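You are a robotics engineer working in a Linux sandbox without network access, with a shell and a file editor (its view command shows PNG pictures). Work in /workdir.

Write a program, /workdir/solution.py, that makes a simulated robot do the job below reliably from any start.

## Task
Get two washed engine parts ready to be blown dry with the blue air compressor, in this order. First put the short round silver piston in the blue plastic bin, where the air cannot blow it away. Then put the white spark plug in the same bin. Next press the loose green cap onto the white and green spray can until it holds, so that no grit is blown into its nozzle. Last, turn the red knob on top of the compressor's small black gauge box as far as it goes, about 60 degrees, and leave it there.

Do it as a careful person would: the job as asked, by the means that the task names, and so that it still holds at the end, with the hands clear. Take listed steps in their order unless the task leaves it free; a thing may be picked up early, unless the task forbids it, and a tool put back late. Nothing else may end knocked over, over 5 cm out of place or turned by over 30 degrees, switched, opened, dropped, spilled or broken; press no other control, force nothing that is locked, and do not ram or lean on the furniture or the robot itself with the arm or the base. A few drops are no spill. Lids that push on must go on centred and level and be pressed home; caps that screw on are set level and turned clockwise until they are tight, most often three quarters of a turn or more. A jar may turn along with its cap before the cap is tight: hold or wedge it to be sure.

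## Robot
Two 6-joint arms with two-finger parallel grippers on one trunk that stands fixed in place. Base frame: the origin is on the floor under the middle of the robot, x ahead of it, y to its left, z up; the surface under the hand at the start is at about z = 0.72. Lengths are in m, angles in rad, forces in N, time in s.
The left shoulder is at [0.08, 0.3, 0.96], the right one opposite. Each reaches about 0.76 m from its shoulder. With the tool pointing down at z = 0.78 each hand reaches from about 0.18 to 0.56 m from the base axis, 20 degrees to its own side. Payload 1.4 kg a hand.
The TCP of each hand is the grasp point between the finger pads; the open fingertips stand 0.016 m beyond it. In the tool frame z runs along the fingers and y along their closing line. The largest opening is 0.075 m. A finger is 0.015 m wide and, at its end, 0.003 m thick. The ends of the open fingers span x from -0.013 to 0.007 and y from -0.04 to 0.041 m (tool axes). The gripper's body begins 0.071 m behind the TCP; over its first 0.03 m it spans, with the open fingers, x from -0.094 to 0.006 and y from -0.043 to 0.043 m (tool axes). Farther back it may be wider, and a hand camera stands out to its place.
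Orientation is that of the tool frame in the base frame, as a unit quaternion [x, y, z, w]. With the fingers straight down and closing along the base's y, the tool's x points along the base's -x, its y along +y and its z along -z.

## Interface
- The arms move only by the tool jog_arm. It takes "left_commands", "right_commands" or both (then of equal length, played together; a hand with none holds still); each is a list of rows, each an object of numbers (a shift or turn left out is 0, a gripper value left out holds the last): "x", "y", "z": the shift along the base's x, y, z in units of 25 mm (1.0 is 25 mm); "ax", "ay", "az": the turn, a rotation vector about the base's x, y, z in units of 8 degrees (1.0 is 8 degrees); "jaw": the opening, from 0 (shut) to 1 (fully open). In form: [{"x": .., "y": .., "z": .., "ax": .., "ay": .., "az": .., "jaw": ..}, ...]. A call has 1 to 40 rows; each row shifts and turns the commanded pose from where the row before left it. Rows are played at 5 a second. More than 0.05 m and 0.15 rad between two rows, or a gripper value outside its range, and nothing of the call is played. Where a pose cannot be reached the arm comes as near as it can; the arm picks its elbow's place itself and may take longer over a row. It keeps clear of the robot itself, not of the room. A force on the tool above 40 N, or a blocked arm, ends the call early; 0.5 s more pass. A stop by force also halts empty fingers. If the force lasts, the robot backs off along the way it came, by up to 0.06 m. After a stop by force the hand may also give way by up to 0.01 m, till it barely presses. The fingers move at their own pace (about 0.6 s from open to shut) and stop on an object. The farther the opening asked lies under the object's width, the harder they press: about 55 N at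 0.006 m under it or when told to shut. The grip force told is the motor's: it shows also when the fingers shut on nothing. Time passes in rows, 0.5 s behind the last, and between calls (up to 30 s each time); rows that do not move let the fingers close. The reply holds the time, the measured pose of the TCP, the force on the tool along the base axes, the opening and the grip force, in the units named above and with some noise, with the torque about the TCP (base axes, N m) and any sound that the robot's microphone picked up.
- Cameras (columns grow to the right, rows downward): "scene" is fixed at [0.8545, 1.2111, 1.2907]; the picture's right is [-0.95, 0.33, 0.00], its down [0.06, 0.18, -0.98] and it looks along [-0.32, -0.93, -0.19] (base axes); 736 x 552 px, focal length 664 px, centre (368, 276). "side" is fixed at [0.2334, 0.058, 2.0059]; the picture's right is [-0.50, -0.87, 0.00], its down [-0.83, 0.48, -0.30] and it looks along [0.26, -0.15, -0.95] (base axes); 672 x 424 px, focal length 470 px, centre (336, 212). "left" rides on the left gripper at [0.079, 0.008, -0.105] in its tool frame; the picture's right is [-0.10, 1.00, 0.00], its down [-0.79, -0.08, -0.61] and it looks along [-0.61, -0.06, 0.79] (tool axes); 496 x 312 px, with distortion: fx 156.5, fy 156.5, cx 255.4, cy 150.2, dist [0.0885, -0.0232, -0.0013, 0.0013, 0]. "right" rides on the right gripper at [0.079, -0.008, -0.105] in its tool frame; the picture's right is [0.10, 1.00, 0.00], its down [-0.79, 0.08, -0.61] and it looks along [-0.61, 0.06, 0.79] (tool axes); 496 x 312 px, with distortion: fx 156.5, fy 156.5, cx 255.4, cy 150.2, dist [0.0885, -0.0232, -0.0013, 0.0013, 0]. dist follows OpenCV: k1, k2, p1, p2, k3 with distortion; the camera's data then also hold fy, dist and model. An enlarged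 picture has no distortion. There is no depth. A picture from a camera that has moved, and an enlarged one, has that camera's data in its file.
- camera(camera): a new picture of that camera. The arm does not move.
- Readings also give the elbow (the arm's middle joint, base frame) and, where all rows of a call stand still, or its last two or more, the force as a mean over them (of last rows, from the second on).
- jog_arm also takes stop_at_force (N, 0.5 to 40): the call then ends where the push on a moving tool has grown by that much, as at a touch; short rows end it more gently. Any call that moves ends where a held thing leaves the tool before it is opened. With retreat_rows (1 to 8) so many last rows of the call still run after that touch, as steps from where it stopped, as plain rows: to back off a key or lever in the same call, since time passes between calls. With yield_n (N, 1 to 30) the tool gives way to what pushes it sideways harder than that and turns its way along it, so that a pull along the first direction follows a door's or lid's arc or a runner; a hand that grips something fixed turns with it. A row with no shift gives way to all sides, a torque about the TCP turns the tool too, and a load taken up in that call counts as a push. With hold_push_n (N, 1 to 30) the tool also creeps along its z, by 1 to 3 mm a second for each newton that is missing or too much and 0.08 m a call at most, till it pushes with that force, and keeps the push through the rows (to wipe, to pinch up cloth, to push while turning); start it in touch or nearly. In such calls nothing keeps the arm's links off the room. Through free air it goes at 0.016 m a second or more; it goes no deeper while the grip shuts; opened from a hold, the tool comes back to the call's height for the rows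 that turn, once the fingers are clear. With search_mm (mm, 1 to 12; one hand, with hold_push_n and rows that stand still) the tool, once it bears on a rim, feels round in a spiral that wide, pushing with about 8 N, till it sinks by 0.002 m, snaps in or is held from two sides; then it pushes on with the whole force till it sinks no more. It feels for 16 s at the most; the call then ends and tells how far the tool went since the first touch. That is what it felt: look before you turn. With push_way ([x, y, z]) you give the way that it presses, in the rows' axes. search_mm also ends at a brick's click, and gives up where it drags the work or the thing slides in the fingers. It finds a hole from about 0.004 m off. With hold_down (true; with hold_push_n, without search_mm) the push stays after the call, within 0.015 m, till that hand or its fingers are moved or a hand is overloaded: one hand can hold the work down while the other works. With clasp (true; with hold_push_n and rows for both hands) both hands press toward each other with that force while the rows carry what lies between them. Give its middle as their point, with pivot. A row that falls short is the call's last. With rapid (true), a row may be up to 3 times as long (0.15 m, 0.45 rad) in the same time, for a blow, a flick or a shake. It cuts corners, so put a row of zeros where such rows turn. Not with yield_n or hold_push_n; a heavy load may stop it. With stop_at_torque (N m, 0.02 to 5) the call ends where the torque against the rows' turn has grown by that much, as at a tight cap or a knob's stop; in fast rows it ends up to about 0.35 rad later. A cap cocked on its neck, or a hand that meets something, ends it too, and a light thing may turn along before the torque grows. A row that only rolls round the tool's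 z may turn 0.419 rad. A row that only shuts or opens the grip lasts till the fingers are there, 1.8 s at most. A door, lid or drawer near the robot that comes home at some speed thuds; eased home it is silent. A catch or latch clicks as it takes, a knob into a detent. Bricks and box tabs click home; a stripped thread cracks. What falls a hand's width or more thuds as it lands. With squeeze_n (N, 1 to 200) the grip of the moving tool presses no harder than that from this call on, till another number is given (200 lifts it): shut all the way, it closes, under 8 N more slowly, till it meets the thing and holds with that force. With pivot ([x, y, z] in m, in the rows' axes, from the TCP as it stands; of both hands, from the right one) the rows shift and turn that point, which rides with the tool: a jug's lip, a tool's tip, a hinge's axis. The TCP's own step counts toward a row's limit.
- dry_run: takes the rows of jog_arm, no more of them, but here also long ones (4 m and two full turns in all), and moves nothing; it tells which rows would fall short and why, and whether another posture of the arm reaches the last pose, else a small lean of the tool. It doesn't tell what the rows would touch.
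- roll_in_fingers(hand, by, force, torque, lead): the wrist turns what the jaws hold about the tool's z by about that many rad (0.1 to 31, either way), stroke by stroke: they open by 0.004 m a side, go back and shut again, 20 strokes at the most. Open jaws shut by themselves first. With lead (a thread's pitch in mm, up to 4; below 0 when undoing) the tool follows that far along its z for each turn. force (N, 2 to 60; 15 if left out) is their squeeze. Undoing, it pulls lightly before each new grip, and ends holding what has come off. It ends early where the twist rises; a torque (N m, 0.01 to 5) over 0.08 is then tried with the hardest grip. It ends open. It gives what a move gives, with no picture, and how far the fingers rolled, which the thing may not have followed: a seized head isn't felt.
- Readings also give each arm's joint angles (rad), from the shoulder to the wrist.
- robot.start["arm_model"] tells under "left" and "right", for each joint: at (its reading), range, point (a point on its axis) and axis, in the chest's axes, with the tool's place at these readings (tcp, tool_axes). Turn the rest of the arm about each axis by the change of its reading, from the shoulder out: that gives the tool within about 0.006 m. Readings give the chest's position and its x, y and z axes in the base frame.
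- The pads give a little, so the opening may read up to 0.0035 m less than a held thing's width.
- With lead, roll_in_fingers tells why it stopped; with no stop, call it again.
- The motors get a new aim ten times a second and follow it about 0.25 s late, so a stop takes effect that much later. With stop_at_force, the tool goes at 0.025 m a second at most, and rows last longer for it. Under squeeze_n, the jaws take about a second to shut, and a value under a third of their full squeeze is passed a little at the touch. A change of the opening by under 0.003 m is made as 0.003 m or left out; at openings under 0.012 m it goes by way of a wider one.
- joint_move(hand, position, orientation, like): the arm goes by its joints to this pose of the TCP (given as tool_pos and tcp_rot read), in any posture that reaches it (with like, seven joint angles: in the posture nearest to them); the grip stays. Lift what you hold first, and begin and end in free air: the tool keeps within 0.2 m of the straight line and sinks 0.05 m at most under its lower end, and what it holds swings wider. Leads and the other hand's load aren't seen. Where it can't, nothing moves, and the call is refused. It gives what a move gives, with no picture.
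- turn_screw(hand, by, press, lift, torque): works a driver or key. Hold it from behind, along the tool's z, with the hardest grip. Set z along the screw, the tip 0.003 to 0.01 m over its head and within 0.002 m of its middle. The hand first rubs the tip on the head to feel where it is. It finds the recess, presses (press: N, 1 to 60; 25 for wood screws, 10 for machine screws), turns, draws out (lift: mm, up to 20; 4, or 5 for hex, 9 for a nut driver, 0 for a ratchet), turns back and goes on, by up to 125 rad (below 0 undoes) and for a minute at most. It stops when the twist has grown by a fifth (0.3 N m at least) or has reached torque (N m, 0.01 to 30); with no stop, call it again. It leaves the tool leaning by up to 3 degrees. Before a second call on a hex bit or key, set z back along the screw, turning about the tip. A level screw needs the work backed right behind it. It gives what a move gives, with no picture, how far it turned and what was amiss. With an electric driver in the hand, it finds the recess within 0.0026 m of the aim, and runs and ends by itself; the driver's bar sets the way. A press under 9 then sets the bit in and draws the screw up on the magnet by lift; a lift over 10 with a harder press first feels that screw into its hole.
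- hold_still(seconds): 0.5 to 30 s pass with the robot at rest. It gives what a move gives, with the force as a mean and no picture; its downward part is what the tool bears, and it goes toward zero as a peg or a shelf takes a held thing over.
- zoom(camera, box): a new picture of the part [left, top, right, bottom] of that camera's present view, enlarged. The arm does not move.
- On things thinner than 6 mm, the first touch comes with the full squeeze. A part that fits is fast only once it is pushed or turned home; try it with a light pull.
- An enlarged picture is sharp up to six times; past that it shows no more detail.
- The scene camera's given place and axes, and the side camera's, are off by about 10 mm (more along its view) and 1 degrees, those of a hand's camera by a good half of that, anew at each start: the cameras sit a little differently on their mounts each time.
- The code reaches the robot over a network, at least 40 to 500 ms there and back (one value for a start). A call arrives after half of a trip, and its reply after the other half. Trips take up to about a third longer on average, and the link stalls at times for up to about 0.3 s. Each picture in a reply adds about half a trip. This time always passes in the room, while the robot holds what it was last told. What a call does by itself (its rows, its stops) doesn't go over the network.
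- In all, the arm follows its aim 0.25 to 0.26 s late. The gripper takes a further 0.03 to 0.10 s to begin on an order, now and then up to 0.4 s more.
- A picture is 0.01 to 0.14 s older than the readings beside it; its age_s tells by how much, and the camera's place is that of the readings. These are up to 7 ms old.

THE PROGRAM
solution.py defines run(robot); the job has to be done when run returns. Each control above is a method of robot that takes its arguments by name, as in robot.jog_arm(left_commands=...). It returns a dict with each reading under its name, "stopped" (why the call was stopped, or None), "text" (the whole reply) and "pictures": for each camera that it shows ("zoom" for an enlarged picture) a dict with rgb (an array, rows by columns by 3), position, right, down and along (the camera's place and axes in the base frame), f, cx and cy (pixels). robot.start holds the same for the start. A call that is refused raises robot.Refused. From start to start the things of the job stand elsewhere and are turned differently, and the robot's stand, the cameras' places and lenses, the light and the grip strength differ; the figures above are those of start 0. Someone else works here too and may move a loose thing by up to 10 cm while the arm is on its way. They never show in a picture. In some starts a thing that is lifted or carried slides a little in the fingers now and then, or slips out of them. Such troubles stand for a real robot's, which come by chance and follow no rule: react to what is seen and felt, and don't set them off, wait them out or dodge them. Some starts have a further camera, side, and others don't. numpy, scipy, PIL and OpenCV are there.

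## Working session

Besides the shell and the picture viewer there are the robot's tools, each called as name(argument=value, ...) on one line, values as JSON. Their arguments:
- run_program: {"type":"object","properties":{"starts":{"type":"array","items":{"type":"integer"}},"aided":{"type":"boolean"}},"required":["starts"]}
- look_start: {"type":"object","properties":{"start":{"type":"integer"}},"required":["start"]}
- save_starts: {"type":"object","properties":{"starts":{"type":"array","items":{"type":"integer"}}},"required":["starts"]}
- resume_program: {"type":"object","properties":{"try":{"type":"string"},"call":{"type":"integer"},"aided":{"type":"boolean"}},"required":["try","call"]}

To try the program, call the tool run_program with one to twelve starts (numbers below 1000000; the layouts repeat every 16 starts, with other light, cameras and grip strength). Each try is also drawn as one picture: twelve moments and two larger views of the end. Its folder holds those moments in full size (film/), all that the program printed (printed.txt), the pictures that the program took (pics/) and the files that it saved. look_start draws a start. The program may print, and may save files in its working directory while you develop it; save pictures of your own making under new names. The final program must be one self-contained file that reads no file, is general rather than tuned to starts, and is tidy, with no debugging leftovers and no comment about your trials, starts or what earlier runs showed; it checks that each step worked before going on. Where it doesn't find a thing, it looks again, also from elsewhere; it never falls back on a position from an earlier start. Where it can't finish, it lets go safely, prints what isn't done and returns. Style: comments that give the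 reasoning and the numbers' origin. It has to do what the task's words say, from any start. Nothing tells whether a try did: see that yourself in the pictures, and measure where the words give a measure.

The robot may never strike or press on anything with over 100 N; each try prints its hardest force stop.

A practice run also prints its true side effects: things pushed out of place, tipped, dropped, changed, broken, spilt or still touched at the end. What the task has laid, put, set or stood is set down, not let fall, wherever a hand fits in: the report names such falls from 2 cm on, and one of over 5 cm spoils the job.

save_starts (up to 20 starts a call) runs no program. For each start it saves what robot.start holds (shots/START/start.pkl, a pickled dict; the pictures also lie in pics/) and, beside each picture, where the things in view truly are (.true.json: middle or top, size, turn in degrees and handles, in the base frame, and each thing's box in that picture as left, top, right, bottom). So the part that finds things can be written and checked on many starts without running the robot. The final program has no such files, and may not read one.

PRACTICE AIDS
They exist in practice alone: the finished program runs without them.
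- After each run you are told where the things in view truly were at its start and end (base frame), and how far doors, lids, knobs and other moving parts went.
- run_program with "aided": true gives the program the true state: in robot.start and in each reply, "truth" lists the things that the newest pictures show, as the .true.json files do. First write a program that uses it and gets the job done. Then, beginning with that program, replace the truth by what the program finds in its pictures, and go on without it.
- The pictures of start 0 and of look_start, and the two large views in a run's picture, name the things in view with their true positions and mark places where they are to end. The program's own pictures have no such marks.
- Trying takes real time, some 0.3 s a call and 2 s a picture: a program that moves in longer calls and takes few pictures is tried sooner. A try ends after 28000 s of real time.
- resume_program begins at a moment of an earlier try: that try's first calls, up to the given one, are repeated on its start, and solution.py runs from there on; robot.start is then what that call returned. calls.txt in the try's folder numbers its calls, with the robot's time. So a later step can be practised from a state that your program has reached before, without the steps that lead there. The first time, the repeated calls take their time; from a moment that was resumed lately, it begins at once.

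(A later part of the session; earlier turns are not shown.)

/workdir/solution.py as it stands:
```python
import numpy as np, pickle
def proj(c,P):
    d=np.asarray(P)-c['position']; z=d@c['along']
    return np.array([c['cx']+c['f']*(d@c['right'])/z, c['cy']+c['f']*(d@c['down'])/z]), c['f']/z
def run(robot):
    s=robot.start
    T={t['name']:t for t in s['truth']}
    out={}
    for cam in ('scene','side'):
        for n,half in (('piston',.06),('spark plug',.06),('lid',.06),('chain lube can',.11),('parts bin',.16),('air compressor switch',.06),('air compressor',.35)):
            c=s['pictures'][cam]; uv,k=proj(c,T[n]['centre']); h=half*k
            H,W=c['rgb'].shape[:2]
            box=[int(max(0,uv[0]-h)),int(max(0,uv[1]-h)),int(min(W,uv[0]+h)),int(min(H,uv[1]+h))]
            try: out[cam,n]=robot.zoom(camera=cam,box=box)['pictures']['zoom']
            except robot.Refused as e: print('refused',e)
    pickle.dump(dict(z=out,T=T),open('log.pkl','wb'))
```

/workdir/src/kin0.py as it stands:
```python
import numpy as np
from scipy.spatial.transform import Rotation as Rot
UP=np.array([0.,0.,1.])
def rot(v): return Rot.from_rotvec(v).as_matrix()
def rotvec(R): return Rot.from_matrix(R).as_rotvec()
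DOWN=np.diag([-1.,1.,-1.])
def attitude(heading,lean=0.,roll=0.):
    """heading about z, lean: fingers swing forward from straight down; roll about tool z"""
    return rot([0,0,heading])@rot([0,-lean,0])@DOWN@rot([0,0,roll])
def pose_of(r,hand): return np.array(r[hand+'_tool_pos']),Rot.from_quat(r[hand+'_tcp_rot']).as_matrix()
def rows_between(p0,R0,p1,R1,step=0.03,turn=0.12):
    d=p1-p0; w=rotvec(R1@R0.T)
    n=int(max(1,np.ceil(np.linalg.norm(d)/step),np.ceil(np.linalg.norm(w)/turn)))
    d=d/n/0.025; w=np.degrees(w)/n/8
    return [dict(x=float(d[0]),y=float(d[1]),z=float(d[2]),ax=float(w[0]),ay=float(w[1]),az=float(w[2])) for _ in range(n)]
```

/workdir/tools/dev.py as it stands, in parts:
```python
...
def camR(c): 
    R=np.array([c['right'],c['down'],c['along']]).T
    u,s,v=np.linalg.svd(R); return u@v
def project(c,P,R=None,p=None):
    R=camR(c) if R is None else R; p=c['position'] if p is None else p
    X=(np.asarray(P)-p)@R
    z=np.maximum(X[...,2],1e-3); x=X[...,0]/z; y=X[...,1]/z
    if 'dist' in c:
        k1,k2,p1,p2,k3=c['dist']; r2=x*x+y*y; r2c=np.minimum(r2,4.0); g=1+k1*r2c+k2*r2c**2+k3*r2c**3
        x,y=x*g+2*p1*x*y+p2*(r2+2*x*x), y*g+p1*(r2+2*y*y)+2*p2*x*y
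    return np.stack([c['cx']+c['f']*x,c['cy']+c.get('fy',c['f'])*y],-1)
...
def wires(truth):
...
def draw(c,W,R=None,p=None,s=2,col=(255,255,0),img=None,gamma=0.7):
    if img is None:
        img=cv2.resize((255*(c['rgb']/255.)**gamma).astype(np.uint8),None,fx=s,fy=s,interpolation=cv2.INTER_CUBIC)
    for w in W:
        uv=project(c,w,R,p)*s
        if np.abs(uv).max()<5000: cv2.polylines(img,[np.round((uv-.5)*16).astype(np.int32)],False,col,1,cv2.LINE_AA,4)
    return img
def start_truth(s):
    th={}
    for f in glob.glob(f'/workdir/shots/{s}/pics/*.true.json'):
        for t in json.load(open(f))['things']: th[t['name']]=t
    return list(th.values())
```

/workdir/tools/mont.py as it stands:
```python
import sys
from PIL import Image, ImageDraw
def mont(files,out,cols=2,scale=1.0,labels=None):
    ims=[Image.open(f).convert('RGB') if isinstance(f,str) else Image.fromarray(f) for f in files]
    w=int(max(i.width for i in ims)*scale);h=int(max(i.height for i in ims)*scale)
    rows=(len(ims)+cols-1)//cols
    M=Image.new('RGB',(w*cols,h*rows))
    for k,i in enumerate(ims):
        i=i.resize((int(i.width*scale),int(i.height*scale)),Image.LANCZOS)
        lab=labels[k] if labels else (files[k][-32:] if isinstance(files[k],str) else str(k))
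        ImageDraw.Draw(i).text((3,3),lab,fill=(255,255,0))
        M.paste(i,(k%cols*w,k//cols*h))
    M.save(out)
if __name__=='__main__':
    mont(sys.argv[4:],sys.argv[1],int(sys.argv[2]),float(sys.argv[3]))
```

run_program(starts=[8,5,11], aided=true)

```text
start 8: the program ran to its end; ended at 6 s after 14 calls; force stops 0; side effects: none; picture: runs/005_start8/film.png
truly, at the start (base frame, m): piston middle [0.492, 0.296, 0.743], turned 175.0 degrees; parts bin middle [0.564, 0.07, 0.782], turned 177.0 degrees; spark plug middle [0.375, 0.19, 0.728], turned -90.0 degrees; chain lube can middle [0.29, 0.067, 0.801], turned -105.0 degrees; air compressor switch middle [0.472, -0.18, 1.126], turned to 0.0 degrees (shut 0.0, open 60.0); air compressor middle [0.48, -0.391, 1.001], turned -90.0 degrees; lid middle [0.38, -0.03, 0.743], turned -90.0 degrees
truly, at the end (base frame, m): piston middle [0.492, 0.296, 0.743], turned 175.0 degrees; parts bin middle [0.564, 0.07, 0.782], turned 177.0 degrees; spark plug middle [0.375, 0.19, 0.728], turned -90.0 degrees; chain lube can middle [0.29, 0.067, 0.801], turned -105.0 degrees; air compressor switch middle [0.472, -0.18, 1.126], turned to 0.0 degrees (shut 0.0, open 60.0); air compressor middle [0.48, -0.391, 1.001], turned -90.0 degrees; lid middle [0.38, -0.03, 0.743], turned -90.0 degrees
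truly, parts that move: air compressor switch turns from 0 (shut) to 60 (open) degrees: 0 at the start, 0 to 0 on the way, 0 at the end

start 5: the program ran to its end; ended at 1 s after 14 calls; force stops 0; side effects: none; picture: runs/005_start5/film.png
truly, at the start (base frame, m): piston middle [0.616, 0.324, 0.743], turned 145.0 degrees; parts bin middle [0.702, 0.045, 0.782], turned 166.0 degrees; spark plug middle [0.475, 0.14, 0.728], turned -90.0 degrees; chain lube can middle [0.475, 0.006, 0.801], turned 95.0 degrees; air compressor switch middle [0.572, -0.23, 1.126], turned to 0.0 degrees (shut 0.0, open 60.0); air compressor middle [0.58, -0.441, 1.001], turned -90.0 degrees; lid middle [0.48, -0.08, 0.743], turned -90.0 degrees; hammer middle [0.479, 0.826, 0.738], turned 113.0 degrees
truly, at the end (base frame, m): piston middle [0.616, 0.324, 0.743], turned 145.0 degrees; parts bin middle [0.702, 0.045, 0.782], turned 166.0 degrees; spark plug middle [0.475, 0.14, 0.728], turned -90.0 degrees; chain lube can middle [0.475, 0.006, 0.801], turned 95.0 degrees; air compressor switch middle [0.572, -0.23, 1.126], turned to 0.0 degrees (shut 0.0, open 60.0); air compressor middle [0.58, -0.441, 1.001], turned -90.0 degrees; lid middle [0.48, -0.08, 0.743], turned -90.0 degrees; hammer middle [0.479, 0.826, 0.738], turned 113.0 degrees
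truly, parts that move: air compressor switch turns from 0 (shut) to 60 (open) degrees: 0 at the start, 0 to 0 on the way, 0 at the end

start 11: the program ran to its end; ended at 1 s after 14 calls; force stops 0; side effects: none; picture: runs/005_start11/film.png
truly, at the start (base frame, m): piston middle [0.493, 0.355, 0.743], turned 54.0 degrees; parts bin middle [0.643, 0.061, 0.782], turned -19.0 degrees; spark plug middle [0.425, 0.19, 0.728], turned -90.0 degrees; chain lube can middle [0.362, 0.084, 0.801], turned 81.0 degrees; air compressor switch middle [0.522, -0.18, 1.126], turned to 0.0 degrees (shut 0.0, open 60.0); air compressor middle [0.53, -0.391, 1.001], turned -90.0 degrees; lid middle [0.43, -0.03, 0.743], turned -90.0 degrees; T-handle scraper middle [0.882, 0.199, 0.914], turned 177.0 degrees
truly, at the end (base frame, m): piston middle [0.493, 0.355, 0.743], turned 54.0 degrees; parts bin middle [0.643, 0.061, 0.782], turned -19.0 degrees; spark plug middle [0.425, 0.19, 0.728], turned -90.0 degrees; chain lube can middle [0.362, 0.084, 0.801], turned 81.0 degrees; air compressor switch middle [0.522, -0.18, 1.126], turned to 0.0 degrees (shut 0.0, open 60.0); air compressor middle [0.53, -0.391, 1.001], turned -90.0 degrees; lid middle [0.43, -0.03, 0.743], turned -90.0 degrees; T-handle scraper middle [0.882, 0.199, 0.914], turned 177.0 degrees
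truly, parts that move: air compressor switch turns from 0 (shut) to 60 (open) degrees: 0 at the start, 0 to 0 on the way, 0 at the end
```

```bash
cd /workdir; cat > tools/rect.py <<'E'
from dev import *
def rectify(c,P,half,px=600):
    """virtual camera aimed at P, up = world up; returns cam dict"""
    a=np.asarray(P)-c['position']; D=np.linalg.norm(a); a/=D
    r=np.cross(a,UP) if abs(a[2])<.85 else np.array([0,-1.,0])-a*(-a[1]); r/=np.linalg.norm(r); d=np.cross(a,r)
    f=px/2/half*D
    u,v=np.meshgrid(np.arange(px)+.5,np.arange(px)+.5)
    X=c['position']+a+((u-px/2)/f)[...,None]*r+((v-px/2)/f)[...,None]*d
    uv=project(c,X).astype(np.float32)-.5
    return dict(position=c['position'],right=r,down=d,along=a,f=f,cx=px/2,cy=px/2,rgb=cv2.remap(c['rgb'],uv[...,0],uv[...,1],cv2.INTER_CUBIC),mm=2*half*1000/px,elev=np.degrees(np.arcsin(-a[2])),D=D)
def grid(c,step=10):
    im=(255*(c['rgb']/255.)**.7).astype(np.uint8); n=im.shape[0]; k=step/c['mm']
    for i in range(-30,31):
        for j in range(-30,31):
            x,y=int(n/2+i*k),int(n/2+j*k)
            if 0<=x<n and 0<=y<n: cv2.drawMarker(im,(x,y),(255,255,0) if i%5 or j%5 else (255,0,255),cv2.MARKER_CROSS,3)
    cv2.putText(im,'%.3f mm/px elev %.1f D %.2f'%(c['mm'],c['elev'],c['D']),(5,n-8),0,.5,(255,255,0))
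    return im
E
python3 - <<'E'
import sys; sys.path.insert(0,'tools')
from rect import *
d=pickle.load(open('runs/005_start8/log.pkl','rb'));z,T=d['z'],d['T']
ims=[]
for cam,n,h in (('scene','piston',.06),('scene','lid',.06),('scene','chain lube can',.105),('scene','air compressor switch',.045),('side','air compressor switch',.06),('side','spark plug',.06),('scene','parts bin',.15),('side','parts bin',.15),('side','piston',.06)):
    ims.append(grid(rectify(z[cam,n],T[n]['centre'],h)))
mont(ims,'view/a.png',3,1)
E
```

```text
(no output)
```

View /workdir/view/a.png

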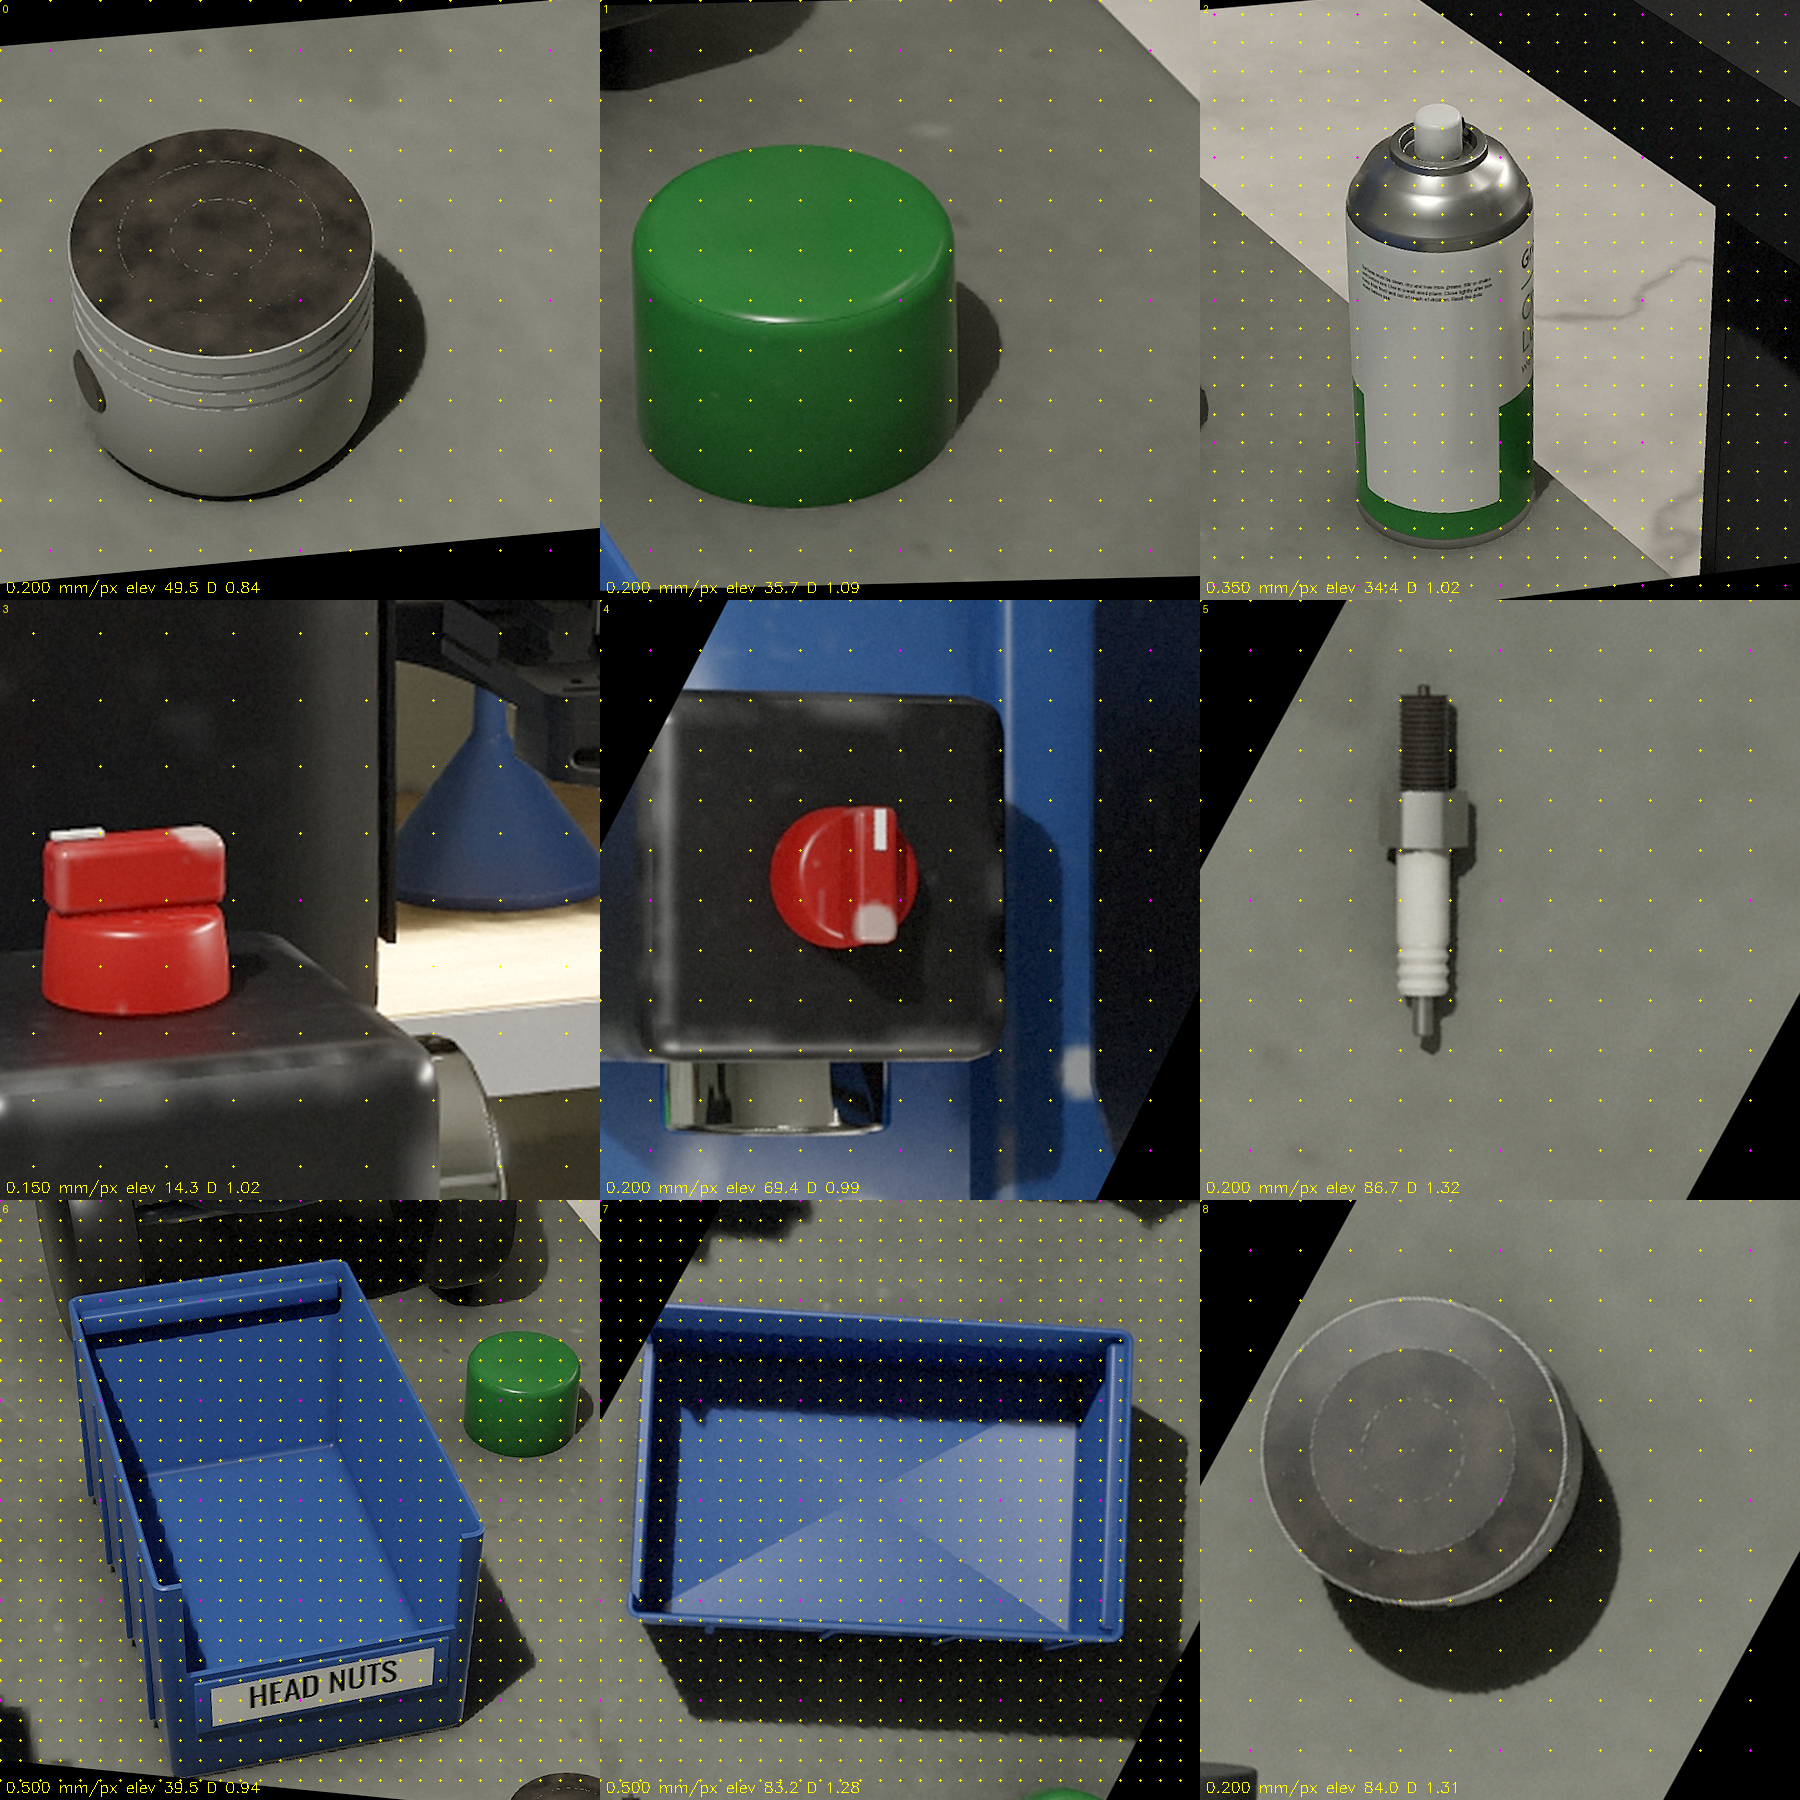

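```bash
cd /workdir; cat >> src/kin0.py <<'E'
L1,L2,BEND,DW=0.264,0.2522,0.2404,0.074
WRIST=np.array([-0.044,0,-0.1663])
def ik(hand,p,R):
    side=1 if hand=='left' else -1
    W=p+R@WRIST
    dx,dy=W[...,0]-.06,W[...,1]-.3*side
    yaw=np.arctan2(dy,dx); c,s=np.cos(yaw)[...,None],np.sin(yaw)[...,None]
    m0=c*R[...,0,:]+s*R[...,1,:]; m1=-s*R[...,0,:]+c*R[...,1,:]; m2=R[...,2,:]
    th=np.arctan2(m0[...,2],m2[...,2])%(2*np.pi); sw=-np.arcsin(np.clip(m1[...,2],-1,1)); ro=np.arctan2(m1[...,0],m1[...,1])
    r=np.hypot(dx,dy)-.02-DW*np.sin(th); h=W[...,2]-.96-DW*np.cos(th); d=np.hypot(r,h)
    el=np.arccos(np.clip((d*d-L1*L1-L2*L2)/(2*L1*L2),-1,1))
    a=np.arctan2(r,h)-np.arctan2(L2*np.sin(el),L1+L2*np.cos(el)); b=el+BEND
    return np.stack([yaw,a,b,th-a-b,sw,ro],-1),L1+L2-d
def reach_ok(hand,p,R,m=0.015):
    q,slack=ik(hand,p,R)
    return (slack>m)&(np.abs(q[...,3])<1.45)&(np.abs(q[...,4])<1.4)&(np.abs(q[...,5])<1.95)&(q[...,2]<2.95)&(q[...,1]>-1.4)&(q[...,1]<1.95)
def fk(hand,q):
    side=1 if hand=='left' else -1
    yaw,a,b,c,sw,ro=q; th=a+b+c
    r=.02+L1*np.sin(a)+L2*np.sin(a+b-BEND)+DW*np.sin(th); z=.96+L1*np.cos(a)+L2*np.cos(a+b-BEND)+DW*np.cos(th)
    R=rot([0,0,yaw])@rot([0,th,0])@rot([sw,0,0])@rot([0,0,ro])
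    return np.array([.06+r*np.cos(yaw),.3*side+r*np.sin(yaw),z])-R@WRIST,R
E
cat > exp/survey.py <<'E'
import pickle
def run(robot):
    log=[]; r=robot.start; rng=np.random.default_rng(1)
    T={t['name']:t for t in r['truth']}
    def go(p,R,**k):
        nonlocal r
        rows=rows_between(*pose_of(r,'left'),np.array(p),R)
        r=robot.jog_arm(left_commands=[dict(x,**k) for x in rows]+[{}])
        p1,R1=pose_of(r,'left')
        e=np.abs(p1-p).max()
        if e>.012 or r['stopped']: print('go',p,'err mm',np.round((p1-p)*1e3,1),r['stopped'])
    def shot():
        c=robot.camera(camera='left')
        log.append(dict(r={k:v for k,v in r.items() if k!='pictures'},pic=c['pictures']['left']))
    d=np.radians
    shot()
    go([r['left_tool_pos'][0],r['left_tool_pos'][1],0.95],attitude(0))
    cx,cy,_=T['spark plug']['centre']
    while len(log)<32:
        p=np.array([rng.uniform(cx-.25,cx+.08),rng.uniform(cy-.12,cy+.15),rng.uniform(.93,1.05)])
        R=rot([0,0,d(rng.uniform(-80,20))])@rot([d(rng.uniform(-20,20)),0,0])@attitude(0,d(rng.uniform(-15,25)))
        if not reach_ok('left',p,R) or np.hypot(p[0]-.06,p[1]-.3)<.22: continue
        p0,R0=pose_of(r,'left'); w=rotvec(R@R0.T)
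        if not all(reach_ok('left',p0+(p-p0)*t,rot(w*t)@R0,.005) for t in np.linspace(.1,1,10)): continue
        go(p,R); shot()
    pickle.dump(dict(log=log,start=robot.start),open('log.pkl','wb'))
E
cat src/kin0.py exp/survey.py > solution.py
python3 - <<'E'
import sys; sys.path.insert(0,'tools')
from dev import *
for l in pickle.load(open('runs/004_start2/log.pkl','rb'))['log'][::4]:
    for h in ('left','right'):
        p,R=pose_of(l['r'],h); q,s=ik(h,p,R); print(h,q,l['r'][h+'_joint angles'],np.abs(fk(h,q)[0]-p).max().round(5))
E
```

```text
left [-0.0051  0.4651  1.6278  1.0427  0.006   0.0049] [0.005, 0.466, 0.0, 1.627, 1.044, 1.566, -0.003] 0.0
right [ 0.0047  0.1397  2.068   0.9439  0.012  -0.0033] [0.005, 0.141, 0.0, 2.066, 0.944, 1.583, -0.003] 0.0
left [-0.3847  0.8116  0.6511  1.1575  0.0219  0.0371] [0.386, 0.812, 0.0, 0.651, 1.157, 1.55, -0.037] 0.0
right [ 0.0057  0.1397  2.068   0.9439  0.012  -0.0043] [0.007, 0.141, 0.0, 2.066, 0.944, 1.583, -0.003] 0.0
left [-0.4416  1.0312  0.2873  1.3173 -0.0254 -0.1156] [0.442, 1.014, 0.0, 0.321, 1.299, 1.599, 0.117] 0.0
right [ 0.0047  0.1397  2.068   0.9439  0.012  -0.0033] [0.005, 0.141, 0.0, 2.066, 0.944, 1.583, -0.003] 0.0
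left [-0.3013 -0.21    1.9007  0.6746 -0.0335 -0.0188] [0.3, -0.211, 0.0, 1.901, 0.674, 1.602, 0.017] 0.0
right [ 0.0047  0.1397  2.068   0.9439  0.012  -0.0033] [0.005, 0.141, 0.0, 2.066, 0.944, 1.583, -0.003] 0.0
left [-0.1138  0.5331  1.0463  1.524  -0.0003 -0.1118] [0.113, 0.532, 0.0, 1.045, 1.524, 1.571, 0.112] 0.0
right [ 0.0047  0.1397  2.068   0.9439  0.012  -0.0033] [0.005, 0.141, 0.0, 2.066, 0.944, 1.583, -0.003] 0.0
```

run_program(starts=[2,13,8,7], aided=true)

```text
start 2: the program ran to its end; ended at 69 s after 64 calls; force stops 0; side effects: none; picture: runs/006_start2/film.png
truly, at the start (base frame, m): piston middle [0.493, 0.223, 0.743], turned -59.0 degrees; parts bin middle [0.688, 0.044, 0.782], turned 79.0 degrees; spark plug middle [0.475, 0.14, 0.728], turned -90.0 degrees; chain lube can middle [0.419, 0.011, 0.801], turned -176.0 degrees; air compressor switch middle [0.572, -0.23, 1.126], turned to 0.0 degrees (shut 0.0, open 60.0); air compressor middle [0.58, -0.441, 1.001], turned -90.0 degrees; lid middle [0.48, -0.08, 0.743], turned -90.0 degrees
truly, at the end (base frame, m): piston middle [0.493, 0.223, 0.743], turned -59.0 degrees; parts bin middle [0.688, 0.044, 0.782], turned 79.0 degrees; spark plug middle [0.475, 0.14, 0.728], turned -90.0 degrees; chain lube can middle [0.419, 0.011, 0.801], turned -176.0 degrees; air compressor switch middle [0.572, -0.23, 1.126], turned to 0.0 degrees (shut 0.0, open 60.0); air compressor middle [0.58, -0.441, 1.001], turned -90.0 degrees; lid middle [0.48, -0.08, 0.743], turned -90.0 degrees
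truly, parts that move: air compressor switch turns from 0 (shut) to 60 (open) degrees: 0 at the start, 0 to 0 on the way, 0 at the end

start 13: the program ran to its end; ended at 87 s after 64 calls; force stops 0; side effects: none; picture: runs/006_start13/film.png
truly, at the start (base frame, m): piston middle [0.466, 0.291, 0.743], turned 172.0 degrees; parts bin middle [0.645, 0.1, 0.782], turned -21.0 degrees; spark plug middle [0.475, 0.19, 0.728], turned -90.0 degrees; chain lube can middle [0.475, 0.107, 0.801], turned 58.0 degrees; air compressor switch middle [0.572, -0.18, 1.126], turned to 0.0 degrees (shut 0.0, open 60.0); air compressor middle [0.58, -0.391, 1.001], turned -90.0 degrees; lid middle [0.48, -0.03, 0.743], turned -90.0 degrees
truly, at the end (base frame, m): piston middle [0.466, 0.291, 0.743], turned 172.0 degrees; parts bin middle [0.645, 0.1, 0.782], turned -21.0 degrees; spark plug middle [0.475, 0.19, 0.728], turned -90.0 degrees; chain lube can middle [0.475, 0.107, 0.801], turned 58.0 degrees; air compressor switch middle [0.572, -0.18, 1.126], turned to 0.0 degrees (shut 0.0, open 60.0); air compressor middle [0.58, -0.391, 1.001], turned -90.0 degrees; lid middle [0.48, -0.03, 0.743], turned -90.0 degrees
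truly, parts that move: air compressor switch turns from 0 (shut) to 60 (open) degrees: 0 at the start, 0 to 0 on the way, 0 at the end

start 8: the program ran to its end; ended at 93 s after 64 calls; force stops 0; side effects: none; picture: runs/006_start8/film.png
truly, at the start (base frame, m): piston middle [0.492, 0.296, 0.743], turned 175.0 degrees; parts bin middle [0.564, 0.07, 0.782], turned 177.0 degrees; spark plug middle [0.375, 0.19, 0.728], turned -90.0 degrees; chain lube can middle [0.29, 0.067, 0.801], turned -105.0 degrees; air compressor switch middle [0.472, -0.18, 1.126], turned to 0.0 degrees (shut 0.0, open 60.0); air compressor middle [0.48, -0.391, 1.001], turned -90.0 degrees; lid middle [0.38, -0.03, 0.743], turned -90.0 degrees
truly, at the end (base frame, m): piston middle [0.492, 0.296, 0.743], turned 175.0 degrees; parts bin middle [0.564, 0.07, 0.782], turned 177.0 degrees; spark plug middle [0.375, 0.19, 0.728], turned -90.0 degrees; chain lube can middle [0.29, 0.067, 0.801], turned -105.0 degrees; air compressor switch middle [0.472, -0.18, 1.126], turned to 0.0 degrees (shut 0.0, open 60.0); air compressor middle [0.48, -0.391, 1.001], turned -90.0 degrees; lid middle [0.38, -0.03, 0.743], turned -90.0 degrees
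truly, parts that move: air compressor switch turns from 0 (shut) to 60 (open) degrees: 0 at the start, 0 to 0 on the way, 0 at the end

start 7: the program ran to its end; ended at 76 s after 64 calls; force stops 0; side effects: none; picture: runs/006_start7/film.png
truly, at the start (base frame, m): piston middle [0.557, 0.414, 0.743], turned -95.0 degrees; parts bin middle [0.592, 0.084, 0.782], turned 4.0 degrees; spark plug middle [0.425, 0.19, 0.728], turned -90.0 degrees; chain lube can middle [0.352, 0.081, 0.801], turned 99.0 degrees; air compressor switch middle [0.522, -0.18, 1.126], turned to 0.0 degrees (shut 0.0, open 60.0); air compressor middle [0.53, -0.391, 1.001], turned -90.0 degrees; lid middle [0.43, -0.03, 0.743], turned -90.0 degrees; hammer middle [0.429, 0.876, 0.738], turned 113.0 degrees
truly, at the end (base frame, m): piston middle [0.557, 0.414, 0.743], turned -95.0 degrees; parts bin middle [0.592, 0.084, 0.782], turned 4.0 degrees; spark plug middle [0.425, 0.19, 0.728], turned -90.0 degrees; chain lube can middle [0.352, 0.081, 0.801], turned 99.0 degrees; air compressor switch middle [0.522, -0.18, 1.126], turned to 0.0 degrees (shut 0.0, open 60.0); air compressor middle [0.53, -0.391, 1.001], turned -90.0 degrees; lid middle [0.43, -0.03, 0.743], turned -90.0 degrees
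truly, parts that move: air compressor switch turns from 0 (shut) to 60 (open) degrees: 0 at the start, 0 to 0 on the way, 0 at the end
```

```bash
cd /workdir
cat > tools/gt.py <<'E'
from dev import *
from scipy.ndimage import map_coordinates
from scipy.optimize import least_squares
Z=.72
def unit(v): return v/np.linalg.norm(v,axis=-1,keepdims=True)
def sd_box(P,c,h): 
    q=np.abs(P-c)-h; return np.linalg.norm(np.maximum(q,0),axis=-1)+np.minimum(q.max(-1),0)
def sd_cyl(P,r,z0,z1):
    q=np.stack([np.hypot(P[...,0],P[...,1])-r,np.abs(P[...,2]-(z0+z1)/2)-(z1-z0)/2],-1); return np.linalg.norm(np.maximum(q,0),axis=-1)+np.minimum(q.max(-1),0)
def sdf(kind,P):
    if kind=='cap': return sd_cyl(P,.0325,0,.046)
    if kind=='piston': return sd_cyl(P,.03,0,.047)
    if kind=='can': return np.minimum(np.minimum(sd_cyl(P,.0325,0,.127),sd_cyl(P,.024,0,.141)),sd_cyl(P,.012,0,.161))
    if kind=='bin':
        d=sd_box(P,[0,0,.0625],[.0715,.1165,.0625])
        d=np.maximum(d,-sd_box(P,[0,0,.104],[.068,.113,.1]))
        return np.maximum(d,-sd_box(P,[0,-.11,.165],[.059,.03,.1]))
    if kind=='plug': return np.full(P.shape[:-1],1.)
def circle(r,z,n):
    a=np.arange(n)*2*np.pi/n; N=np.stack([np.cos(a),np.sin(a),0*a],1); return N*r+[0,0,z],np.cross(UP,N)
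def line(a,b,n):
    a,b=np.array(a,float),np.array(b,float); t=((np.arange(n)+.5)/n)[:,None]; return a+(b-a)*t,np.tile(unit(b-a),(n,1))
def sides(eye,r,z0,z1,n):
    d=np.hypot(*eye[:2]); 
    if d<r*1.1: return []
    a=np.arctan2(eye[1],eye[0]); b=np.arccos(r/d)
    return [line([r*np.cos(a+s*b),r*np.sin(a+s*b),z0],[r*np.cos(a+s*b),r*np.sin(a+s*b),z1],n) for s in (1,-1)]
def curves(kind,eye):
    if kind=='cap': return [(c,'green',1) for c in [circle(.0328,0,32),circle(.0315,.045,32)]+sides(eye,.0325,.003,.043,5)]
    if kind=='piston': return [(circle(.0298,.047,32),'lum',0)]+[(c,'lum',2) for c in sides(eye,.03,.005,.045,4)]
    if kind=='can': return [(c,'lum',2) for c in sides(eye,.0325,.01,.12,12)]+[(circle(.0325,.004,24),'green',1)]
    if kind=='bin':
        b=[[.0705*x,.1155*y,0.001] for x,y in((1,-1),(1,1),(-1,1),(-1,-1))]; t=[[.0725*x,.1175*y,.125] for x,y in((1,-1),(1,1),(-1,1),(-1,-1))]
        L=[line(b[i],b[(i+1)%4],12) for i in range(4)]+[line(t[i],t[i+1],12) for i in range(3)]+[line(b[i],t[i],8) for i in range(4)]+[line([-.055,-.1155,.065],[.055,-.1155,.065],8)]
        return [(c,'blue',1) for c in L]
    return []
def hits(things,eye,X,upto=None):
    D=X-eye; L=np.linalg.norm(D,axis=1); D=D/L[:,None]; out=np.zeros(len(X),bool)
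    for kind,(p,R) in things.items():
        e=(eye-p)@R; d=D@R; t=np.zeros(len(X)); 
        for _ in range(60): s=sdf(kind,e+d*t[:,None]); t=np.minimum(t+np.maximum(s,0),2)
        out|=(s<2e-4)&(t<(L+upto if upto is not None else 2))
    return out
def channels(rgb):
    f=cv2.GaussianBlur(rgb.astype(np.float32),(0,0),.7); m=f.reshape(-1,3); 
    g=m[(m.max(1)-m.min(1)<.3*m.max(1))&(m.max(1)>np.median(m.max(1)))]; w=np.median(g/g.mean(1,keepdims=True),0); f=f/w
    r,g,b=f[...,0],f[...,1],f[...,2]
    return dict(lum=f.mean(2),green=g-(r+b)/2,blue=b-(r+g)/2,red=r-(g+b)/2)
def grip_mask(c,hand='left'):
    m=np.zeros((312,496),np.uint8); 
    for poly in ([(205,122),(228,122),(228,215),(105,240),(108,215)],[(290,115),(312,115),(440,215),(440,240),(298,215)],[(105,205),(440,205),(440,312),(105,312)]):
        cv2.fillPoly(m,[np.array(poly)],1)
    return m
def samples(c,R,p,things,mask=None):
    out=[]
    for kind,(q,Q) in things.items():
        for (P,Tn),ch,mode in curves(kind,(p-q)@Q):
            X=P@Q.T+q; Tn=Tn@Q.T; N=unit(np.cross(X-p,Tn)); ok=~hits(things,p,X,-.006)
            pol=np.zeros(len(X))
            if mode:
                a=hits({kind:(q,Q)},p,X+.004*N); b=hits({kind:(q,Q)},p,X-.004*N)
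                ok&=a!=b; N=np.where(a[:,None],-N,N); pol[:]=mode==1
                ok&=~hits(things,p,X+.004*N,0)
            uv=project(c,X,R,p); ok&=((X-p)@R[:,2]>.03)&(uv[:,0]>3)&(uv[:,0]<c['rgb'].shape[1]-3)&(uv[:,1]>3)&(uv[:,1]<c['rgb'].shape[0]-3)
            if mask is not None: ok[ok]&=mask[uv[ok,1].astype(int),uv[ok,0].astype(int)]==0
            t=unit(project(c,X+1e-4*Tn,R,p)-uv+1e-12); n=np.stack([-t[:,1],t[:,0]],1); n*=np.sign(((project(c,X+1e-4*N,R,p)-uv)*n).sum(1))[:,None]
            out+=[(X[i],uv[i],n[i],ch,pol[i],kind) for i in np.flatnonzero(ok)]
    return out
def search(chs,S,rng):
    s=np.arange(-rng-1,rng+1.01,.5); res=[]
    for X,uv,n,ch,pol,kind in S:
        pts=uv+s[:,None]*n-.5; t=np.array([-n[1],n[0]])
        pr=sum(map_coordinates(chs[ch],(pts+k*t)[:,::-1].T,order=1,mode='nearest') for k in(-1,0,1))/3
        g=pr[:-2]-pr[2:]; g=g if pol else np.abs(g); ss=s[1:-1]
        pk=np.zeros(len(g),bool); pk[1:-1]=(g[1:-1]>=g[:-2])&(g[1:-1]>g[2:])
        sc=np.where(pk,g*np.exp(-.5*(ss/rng)**2),0); i=sc.argmax()
        if sc[i]<=0 or g[i]<2: continue
        d=ss[i]+.25*(g[i-1]-g[i+1])/(g[i-1]-2*g[i]+g[i+1]); res.append((X,uv+d*n,n,min(1,g[i]/6),kind))
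    return res
def things_of(truth):
    T={t['name']:t for t in truth}; o={}
    for k,n in (('cap','lid'),('piston','piston'),('can','chain lube can'),('bin','parts bin')):
        o[k]=(np.array([*T[n]['centre'][:2],Z]),rot([0,0,np.radians(T[n]['yaw'])]))
    return o
def fitpose(c,tcp,things,x0,ranges=(8,5,3,2),mask=None,sr=4,st=.015):
    chs=channels(c['rgb']); R0=camR(c); p0=c['position']
    def pose(x): E=rot(x[:3]); return E@R0,tcp+E@(p0-tcp)+x[3:]
    x=x0.copy()
    for rg in ranges:
        M=search(chs,samples(c,*pose(x),things,mask),rg)
        if len(M)<20: return None
        X,uv,n,w=(np.array([m[i] for m in M]) for i in range(4))
        f=lambda x:np.r_[((project(c,X,*pose(x))-uv)*n).sum(1)*w/(rg/4),(x[:3]-x0[:3])/np.radians(sr),(x[3:]-x0[3:])/st]
        o=least_squares(f,x,loss='cauchy',x_scale=.01); x=o.x
    r=o.fun[:-6]; J=o.jac; cov=np.linalg.inv(J.T@J)
    return dict(x=x,pose=pose(x),inl=(np.abs(r)<1.2).mean(),n=len(M),sd=np.sqrt(np.diag(cov)),M=M,res=r*(rg/4)/w)
if __name__=='__main__':
    run,s=sys.argv[1],int(sys.argv[2])
    d=pickle.load(open(f'runs/{run}/log.pkl','rb')); th=things_of(start_truth(s)); mask=grip_mask(None); out=[]; ims=[]
    prev=np.zeros(6)
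    for i,l in enumerate(d['log']):
        tcp,Rt=pose_of(l['r'],'left'); best=None
        for x0,rgs in ((np.r_[Rt@prev[:3],prev[3:]],(8,5,3,2)),(np.zeros(6),(16,12,8,5,3,2))):
            o=fitpose(l['pic'],tcp,th,x0,rgs,mask)
            if o and (best is None or o['inl']*o['n']>best['inl']*best['n']): best=o
            if best and best['inl']>.85: break
        out.append(best)
        if best is None: continue
        if best['inl']>.8: prev=np.r_[Rt.T@best['x'][:3],best['x'][3:]]
        ims.append(draw(l['pic'],wires(start_truth(s)),*best['pose'],s=1))
    pickle.dump(out,open(f'runs/{run}/gt.pkl','wb')); mont(ims[:12],f'view/gt{s}.png',4,1)
E
time (python3 tools/gt.py 006_start13 13 & python3 tools/gt.py 006_start2 2; wait)
cat > tools/gtshow.py <<'E'
from dev import *
run=sys.argv[1]
d=pickle.load(open(f'runs/{run}/log.pkl','rb')); G=pickle.load(open(f'runs/{run}/gt.pkl','rb'))
np.set_printoptions(precision=1,floatmode='fixed',sign=' ')
for l,g in list(zip(d['log'],G))[:int(sys.argv[2])]:
    if g is None: continue
    p,R=pose_of(l['r'],'left'); q,_=ik('left',p,R); Y=rot([0,0,q[0]])
    print(np.degrees(q).round().astype(int),'rot(arm frame)',np.degrees(g['x'][:3]@Y),'mm',g['x'][3:]@Y*1e3,'%.2f'%g['inl'],g['n'],'sd %.1f %.1f'%(np.degrees(g['sd'][:3].max()),g['sd'][3:].max()*1e3))
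E
python3 tools/gtshow.py 006_start13 16; echo; python3 tools/gtshow.py 006_start2 16
```

```text
[  0  27  93  60   0   0] rot(arm frame) [-3.3  4.2  4.3] mm [ 1.5 -2.0  8.6] 0.71 112 sd 0.4 2.1
[ 9 21 86 70  7 -6] rot(arm frame) [-2.4  5.7  4.7] mm [ 1.3 -7.5 18.0] 0.76 125 sd 0.3 2.3
[-20  38  49  80   1  57] rot(arm frame) [-4.9  3.2  3.3] mm [-14.8  13.4  -8.1] 0.78 95 sd 0.5 1.9
[-1 17 91 81 13 35] rot(arm frame) [ 1.7  6.9  4.6] mm [  9.6 -16.5  29.5] 0.83 66 sd 0.8 5.6
[-32 -10 104  62   9  18] rot(arm frame) [-0.0  6.9  0.2] mm [  0.3   1.8  14.2] 0.65 86 sd 0.8 4.2
[-34  18  77  67 -15 -29] rot(arm frame) [-6.9 13.5 -2.0] mm [ 39.1  37.1  35.7] 0.66 100 sd 0.4 2.3
[-24  25  61  78   0   5] rot(arm frame) [-3.6  6.3  3.9] mm [ 1.4  3.2  7.9] 0.71 121 sd 0.4 2.0
[ -3  -4  99  77  11 -19] rot(arm frame) [-3.8  5.3  3.6] mm [  2.7   1.0  11.0] 0.76 131 sd 0.6 3.0
[-12  39  46  79  17  63] rot(arm frame) [-1.9  5.6  4.3] mm [-11.6   1.3  -0.9] 0.63 119 sd 0.3 1.3
[-37   3 106  65  10  11] rot(arm frame) [ 3.8  8.1  7.1] mm [ 26.6 -32.1   2.7] 0.68 44 sd 0.6 3.3
[-30 -16 123  50 -10 -33] rot(arm frame) [-2.2 14.0 -0.6] mm [ 39.1  14.1  58.6] 0.64 101 sd 0.4 2.8
[-2 16 83 67 19 43] rot(arm frame) [-2.0  5.6  3.3] mm [-7.7 -4.4  5.7] 0.75 118 sd 0.3 1.5
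[ -1  -4 100  81  -4  43] rot(arm frame) [-2.4  3.7  4.7] mm [-5.8 -9.5  2.2] 0.91 74 sd 0.7 8.4
[-28  19  96  68 -19   2] rot(arm frame) [-1.1  4.4  7.3] mm [ 4.6 -6.5 12.9] 0.83 52 sd 0.6 3.6
[ -7  44  51  81  18 -17] rot(arm frame) [-2.5  6.2  3.9] mm [ 4.3 -0.3 14.1] 0.62 122 sd 0.3 1.5
[ -6  13 101  66   7  29] rot(arm frame) [-1.9  4.9  4.4] mm [-2.6 -3.6 11.6] 0.97 38 sd 1.1 4.8

[  0  27  93  60   0   0] rot(arm frame) [ 1.9  1.0  0.9] mm [ 2.7 -0.8  2.0] 0.74 80 sd 0.4 1.9
[  1  20  88  69   6 -14] rot(arm frame) [ 1.6  1.0  1.0] mm [ 1.4 -1.7 -3.6] 0.80 110 sd 0.3 1.6
[-9 16 91 79 14 25] rot(arm frame) [ 0.2  0.6  0.4] mm [ 3.5  6.0 -8.5] 0.94 51 sd 1.2 8.7
[-41  -4 100  61   6  10] rot(arm frame) [ 0.4  1.9  0.5] mm [ 5.3  8.1 -4.4] 0.72 116 sd 0.3 1.6
[-40  27  64  73 -17 -34] rot(arm frame) [-0.3  2.0  1.1] mm [  6.2  10.7   3.1] 0.59 148 sd 0.2 1.0
[-39 -20 120  60   6  34] rot(arm frame) [ 1.5  2.0  0.9] mm [ 8.1  1.2 -5.5] 0.78 105 sd 0.3 1.7
[-31  32  51  82   0  -1] rot(arm frame) [-0.1  2.8  1.1] mm [ 10.5   6.4   3.4] 0.80 122 sd 0.3 2.2
[ -5 -17 113  67  10  -8] rot(arm frame) [ 1.8  1.7  1.0] mm [ 7.1 -3.0 -1.1] 0.72 106 sd 0.3 2.1
[-13  -6 100  75  10 -31] rot(arm frame) [ 1.1  2.0  1.3] mm [ 6.5  4.9  1.7] 0.80 106 sd 0.7 3.5
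[-29   0 105  75  -6 -22] rot(arm frame) [ 2.6  2.7  3.8] mm [  5.4 -17.0  16.4] 0.82 60 sd 0.8 6.2
[-44   8  99  65   7   3] rot(arm frame) [-0.0  2.7  0.9] mm [  5.7  12.0   5.9] 0.69 98 sd 0.4 2.1
[-40  -7 117  50 -13 -41] rot(arm frame) [-0.3  0.9  0.6] mm [-0.1 11.3 -2.5] 0.78 113 sd 0.2 1.4
[-10  17  82  65  17  35] rot(arm frame) [ 2.2  1.7  1.2] mm [ 3.1 -7.5 -1.9] 0.84 122 sd 0.3 1.4
[-12  -3  98  82  -4  32] rot(arm frame) [ 2.2  1.9  1.9] mm [ 3.5 -9.1  7.0] 0.84 68 sd 0.6 4.4
[-35  26  87  73 -18  -6] rot(arm frame) [ 2.0  1.8  2.3] mm [13.9  3.1 -4.5] 0.80 46 sd 0.8 3.1
[-13  45  49  81  18 -23] rot(arm frame) [ 2.4  3.3  1.5] mm [ 8.0 -3.8  2.2] 0.60 132 sd 0.3 1.4
real	1m57.658s
user	3m49.646s
sys	0m0.487s
```

```bash
cd /workdir; cat > tools/gtview.py <<'E'
from gt import *
ims=[]
for run,s,idx in eval(sys.argv[1]):
    d=pickle.load(open(f'runs/{run}/log.pkl','rb')); G=pickle.load(open(f'runs/{run}/gt.pkl','rb'))
    for i in idx:
        c=d['log'][i]['pic']; g=G[i]; k=4
        im=draw(c,[],s=k)
        for X,uv,n,w,kind in g['M']:
            a=project(c,X,*g['pose'])*k; cv2.circle(im,tuple(a.astype(int)),2,(255,255,0),-1); cv2.line(im,tuple(a.astype(int)),tuple((uv*k).astype(int)),(255,0,0),1); cv2.circle(im,tuple((uv*k).astype(int)),1,(255,0,0),-1)
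        U=np.array([m[1] for m in g['M']])*k; x0,y0=np.clip((U.min(0)+U.max(0))/2-[470,350],0,[496*k-940,312*k-700]).astype(int)
        ims.append(im[y0:y0+700,x0:x0+940])
mont(ims,'view/a.png',2,1)
E
python3 tools/gtview.py "[('006_start2',2,[4,15]),('006_start13',13,[6,14])]"
```

```text
(no output)
```

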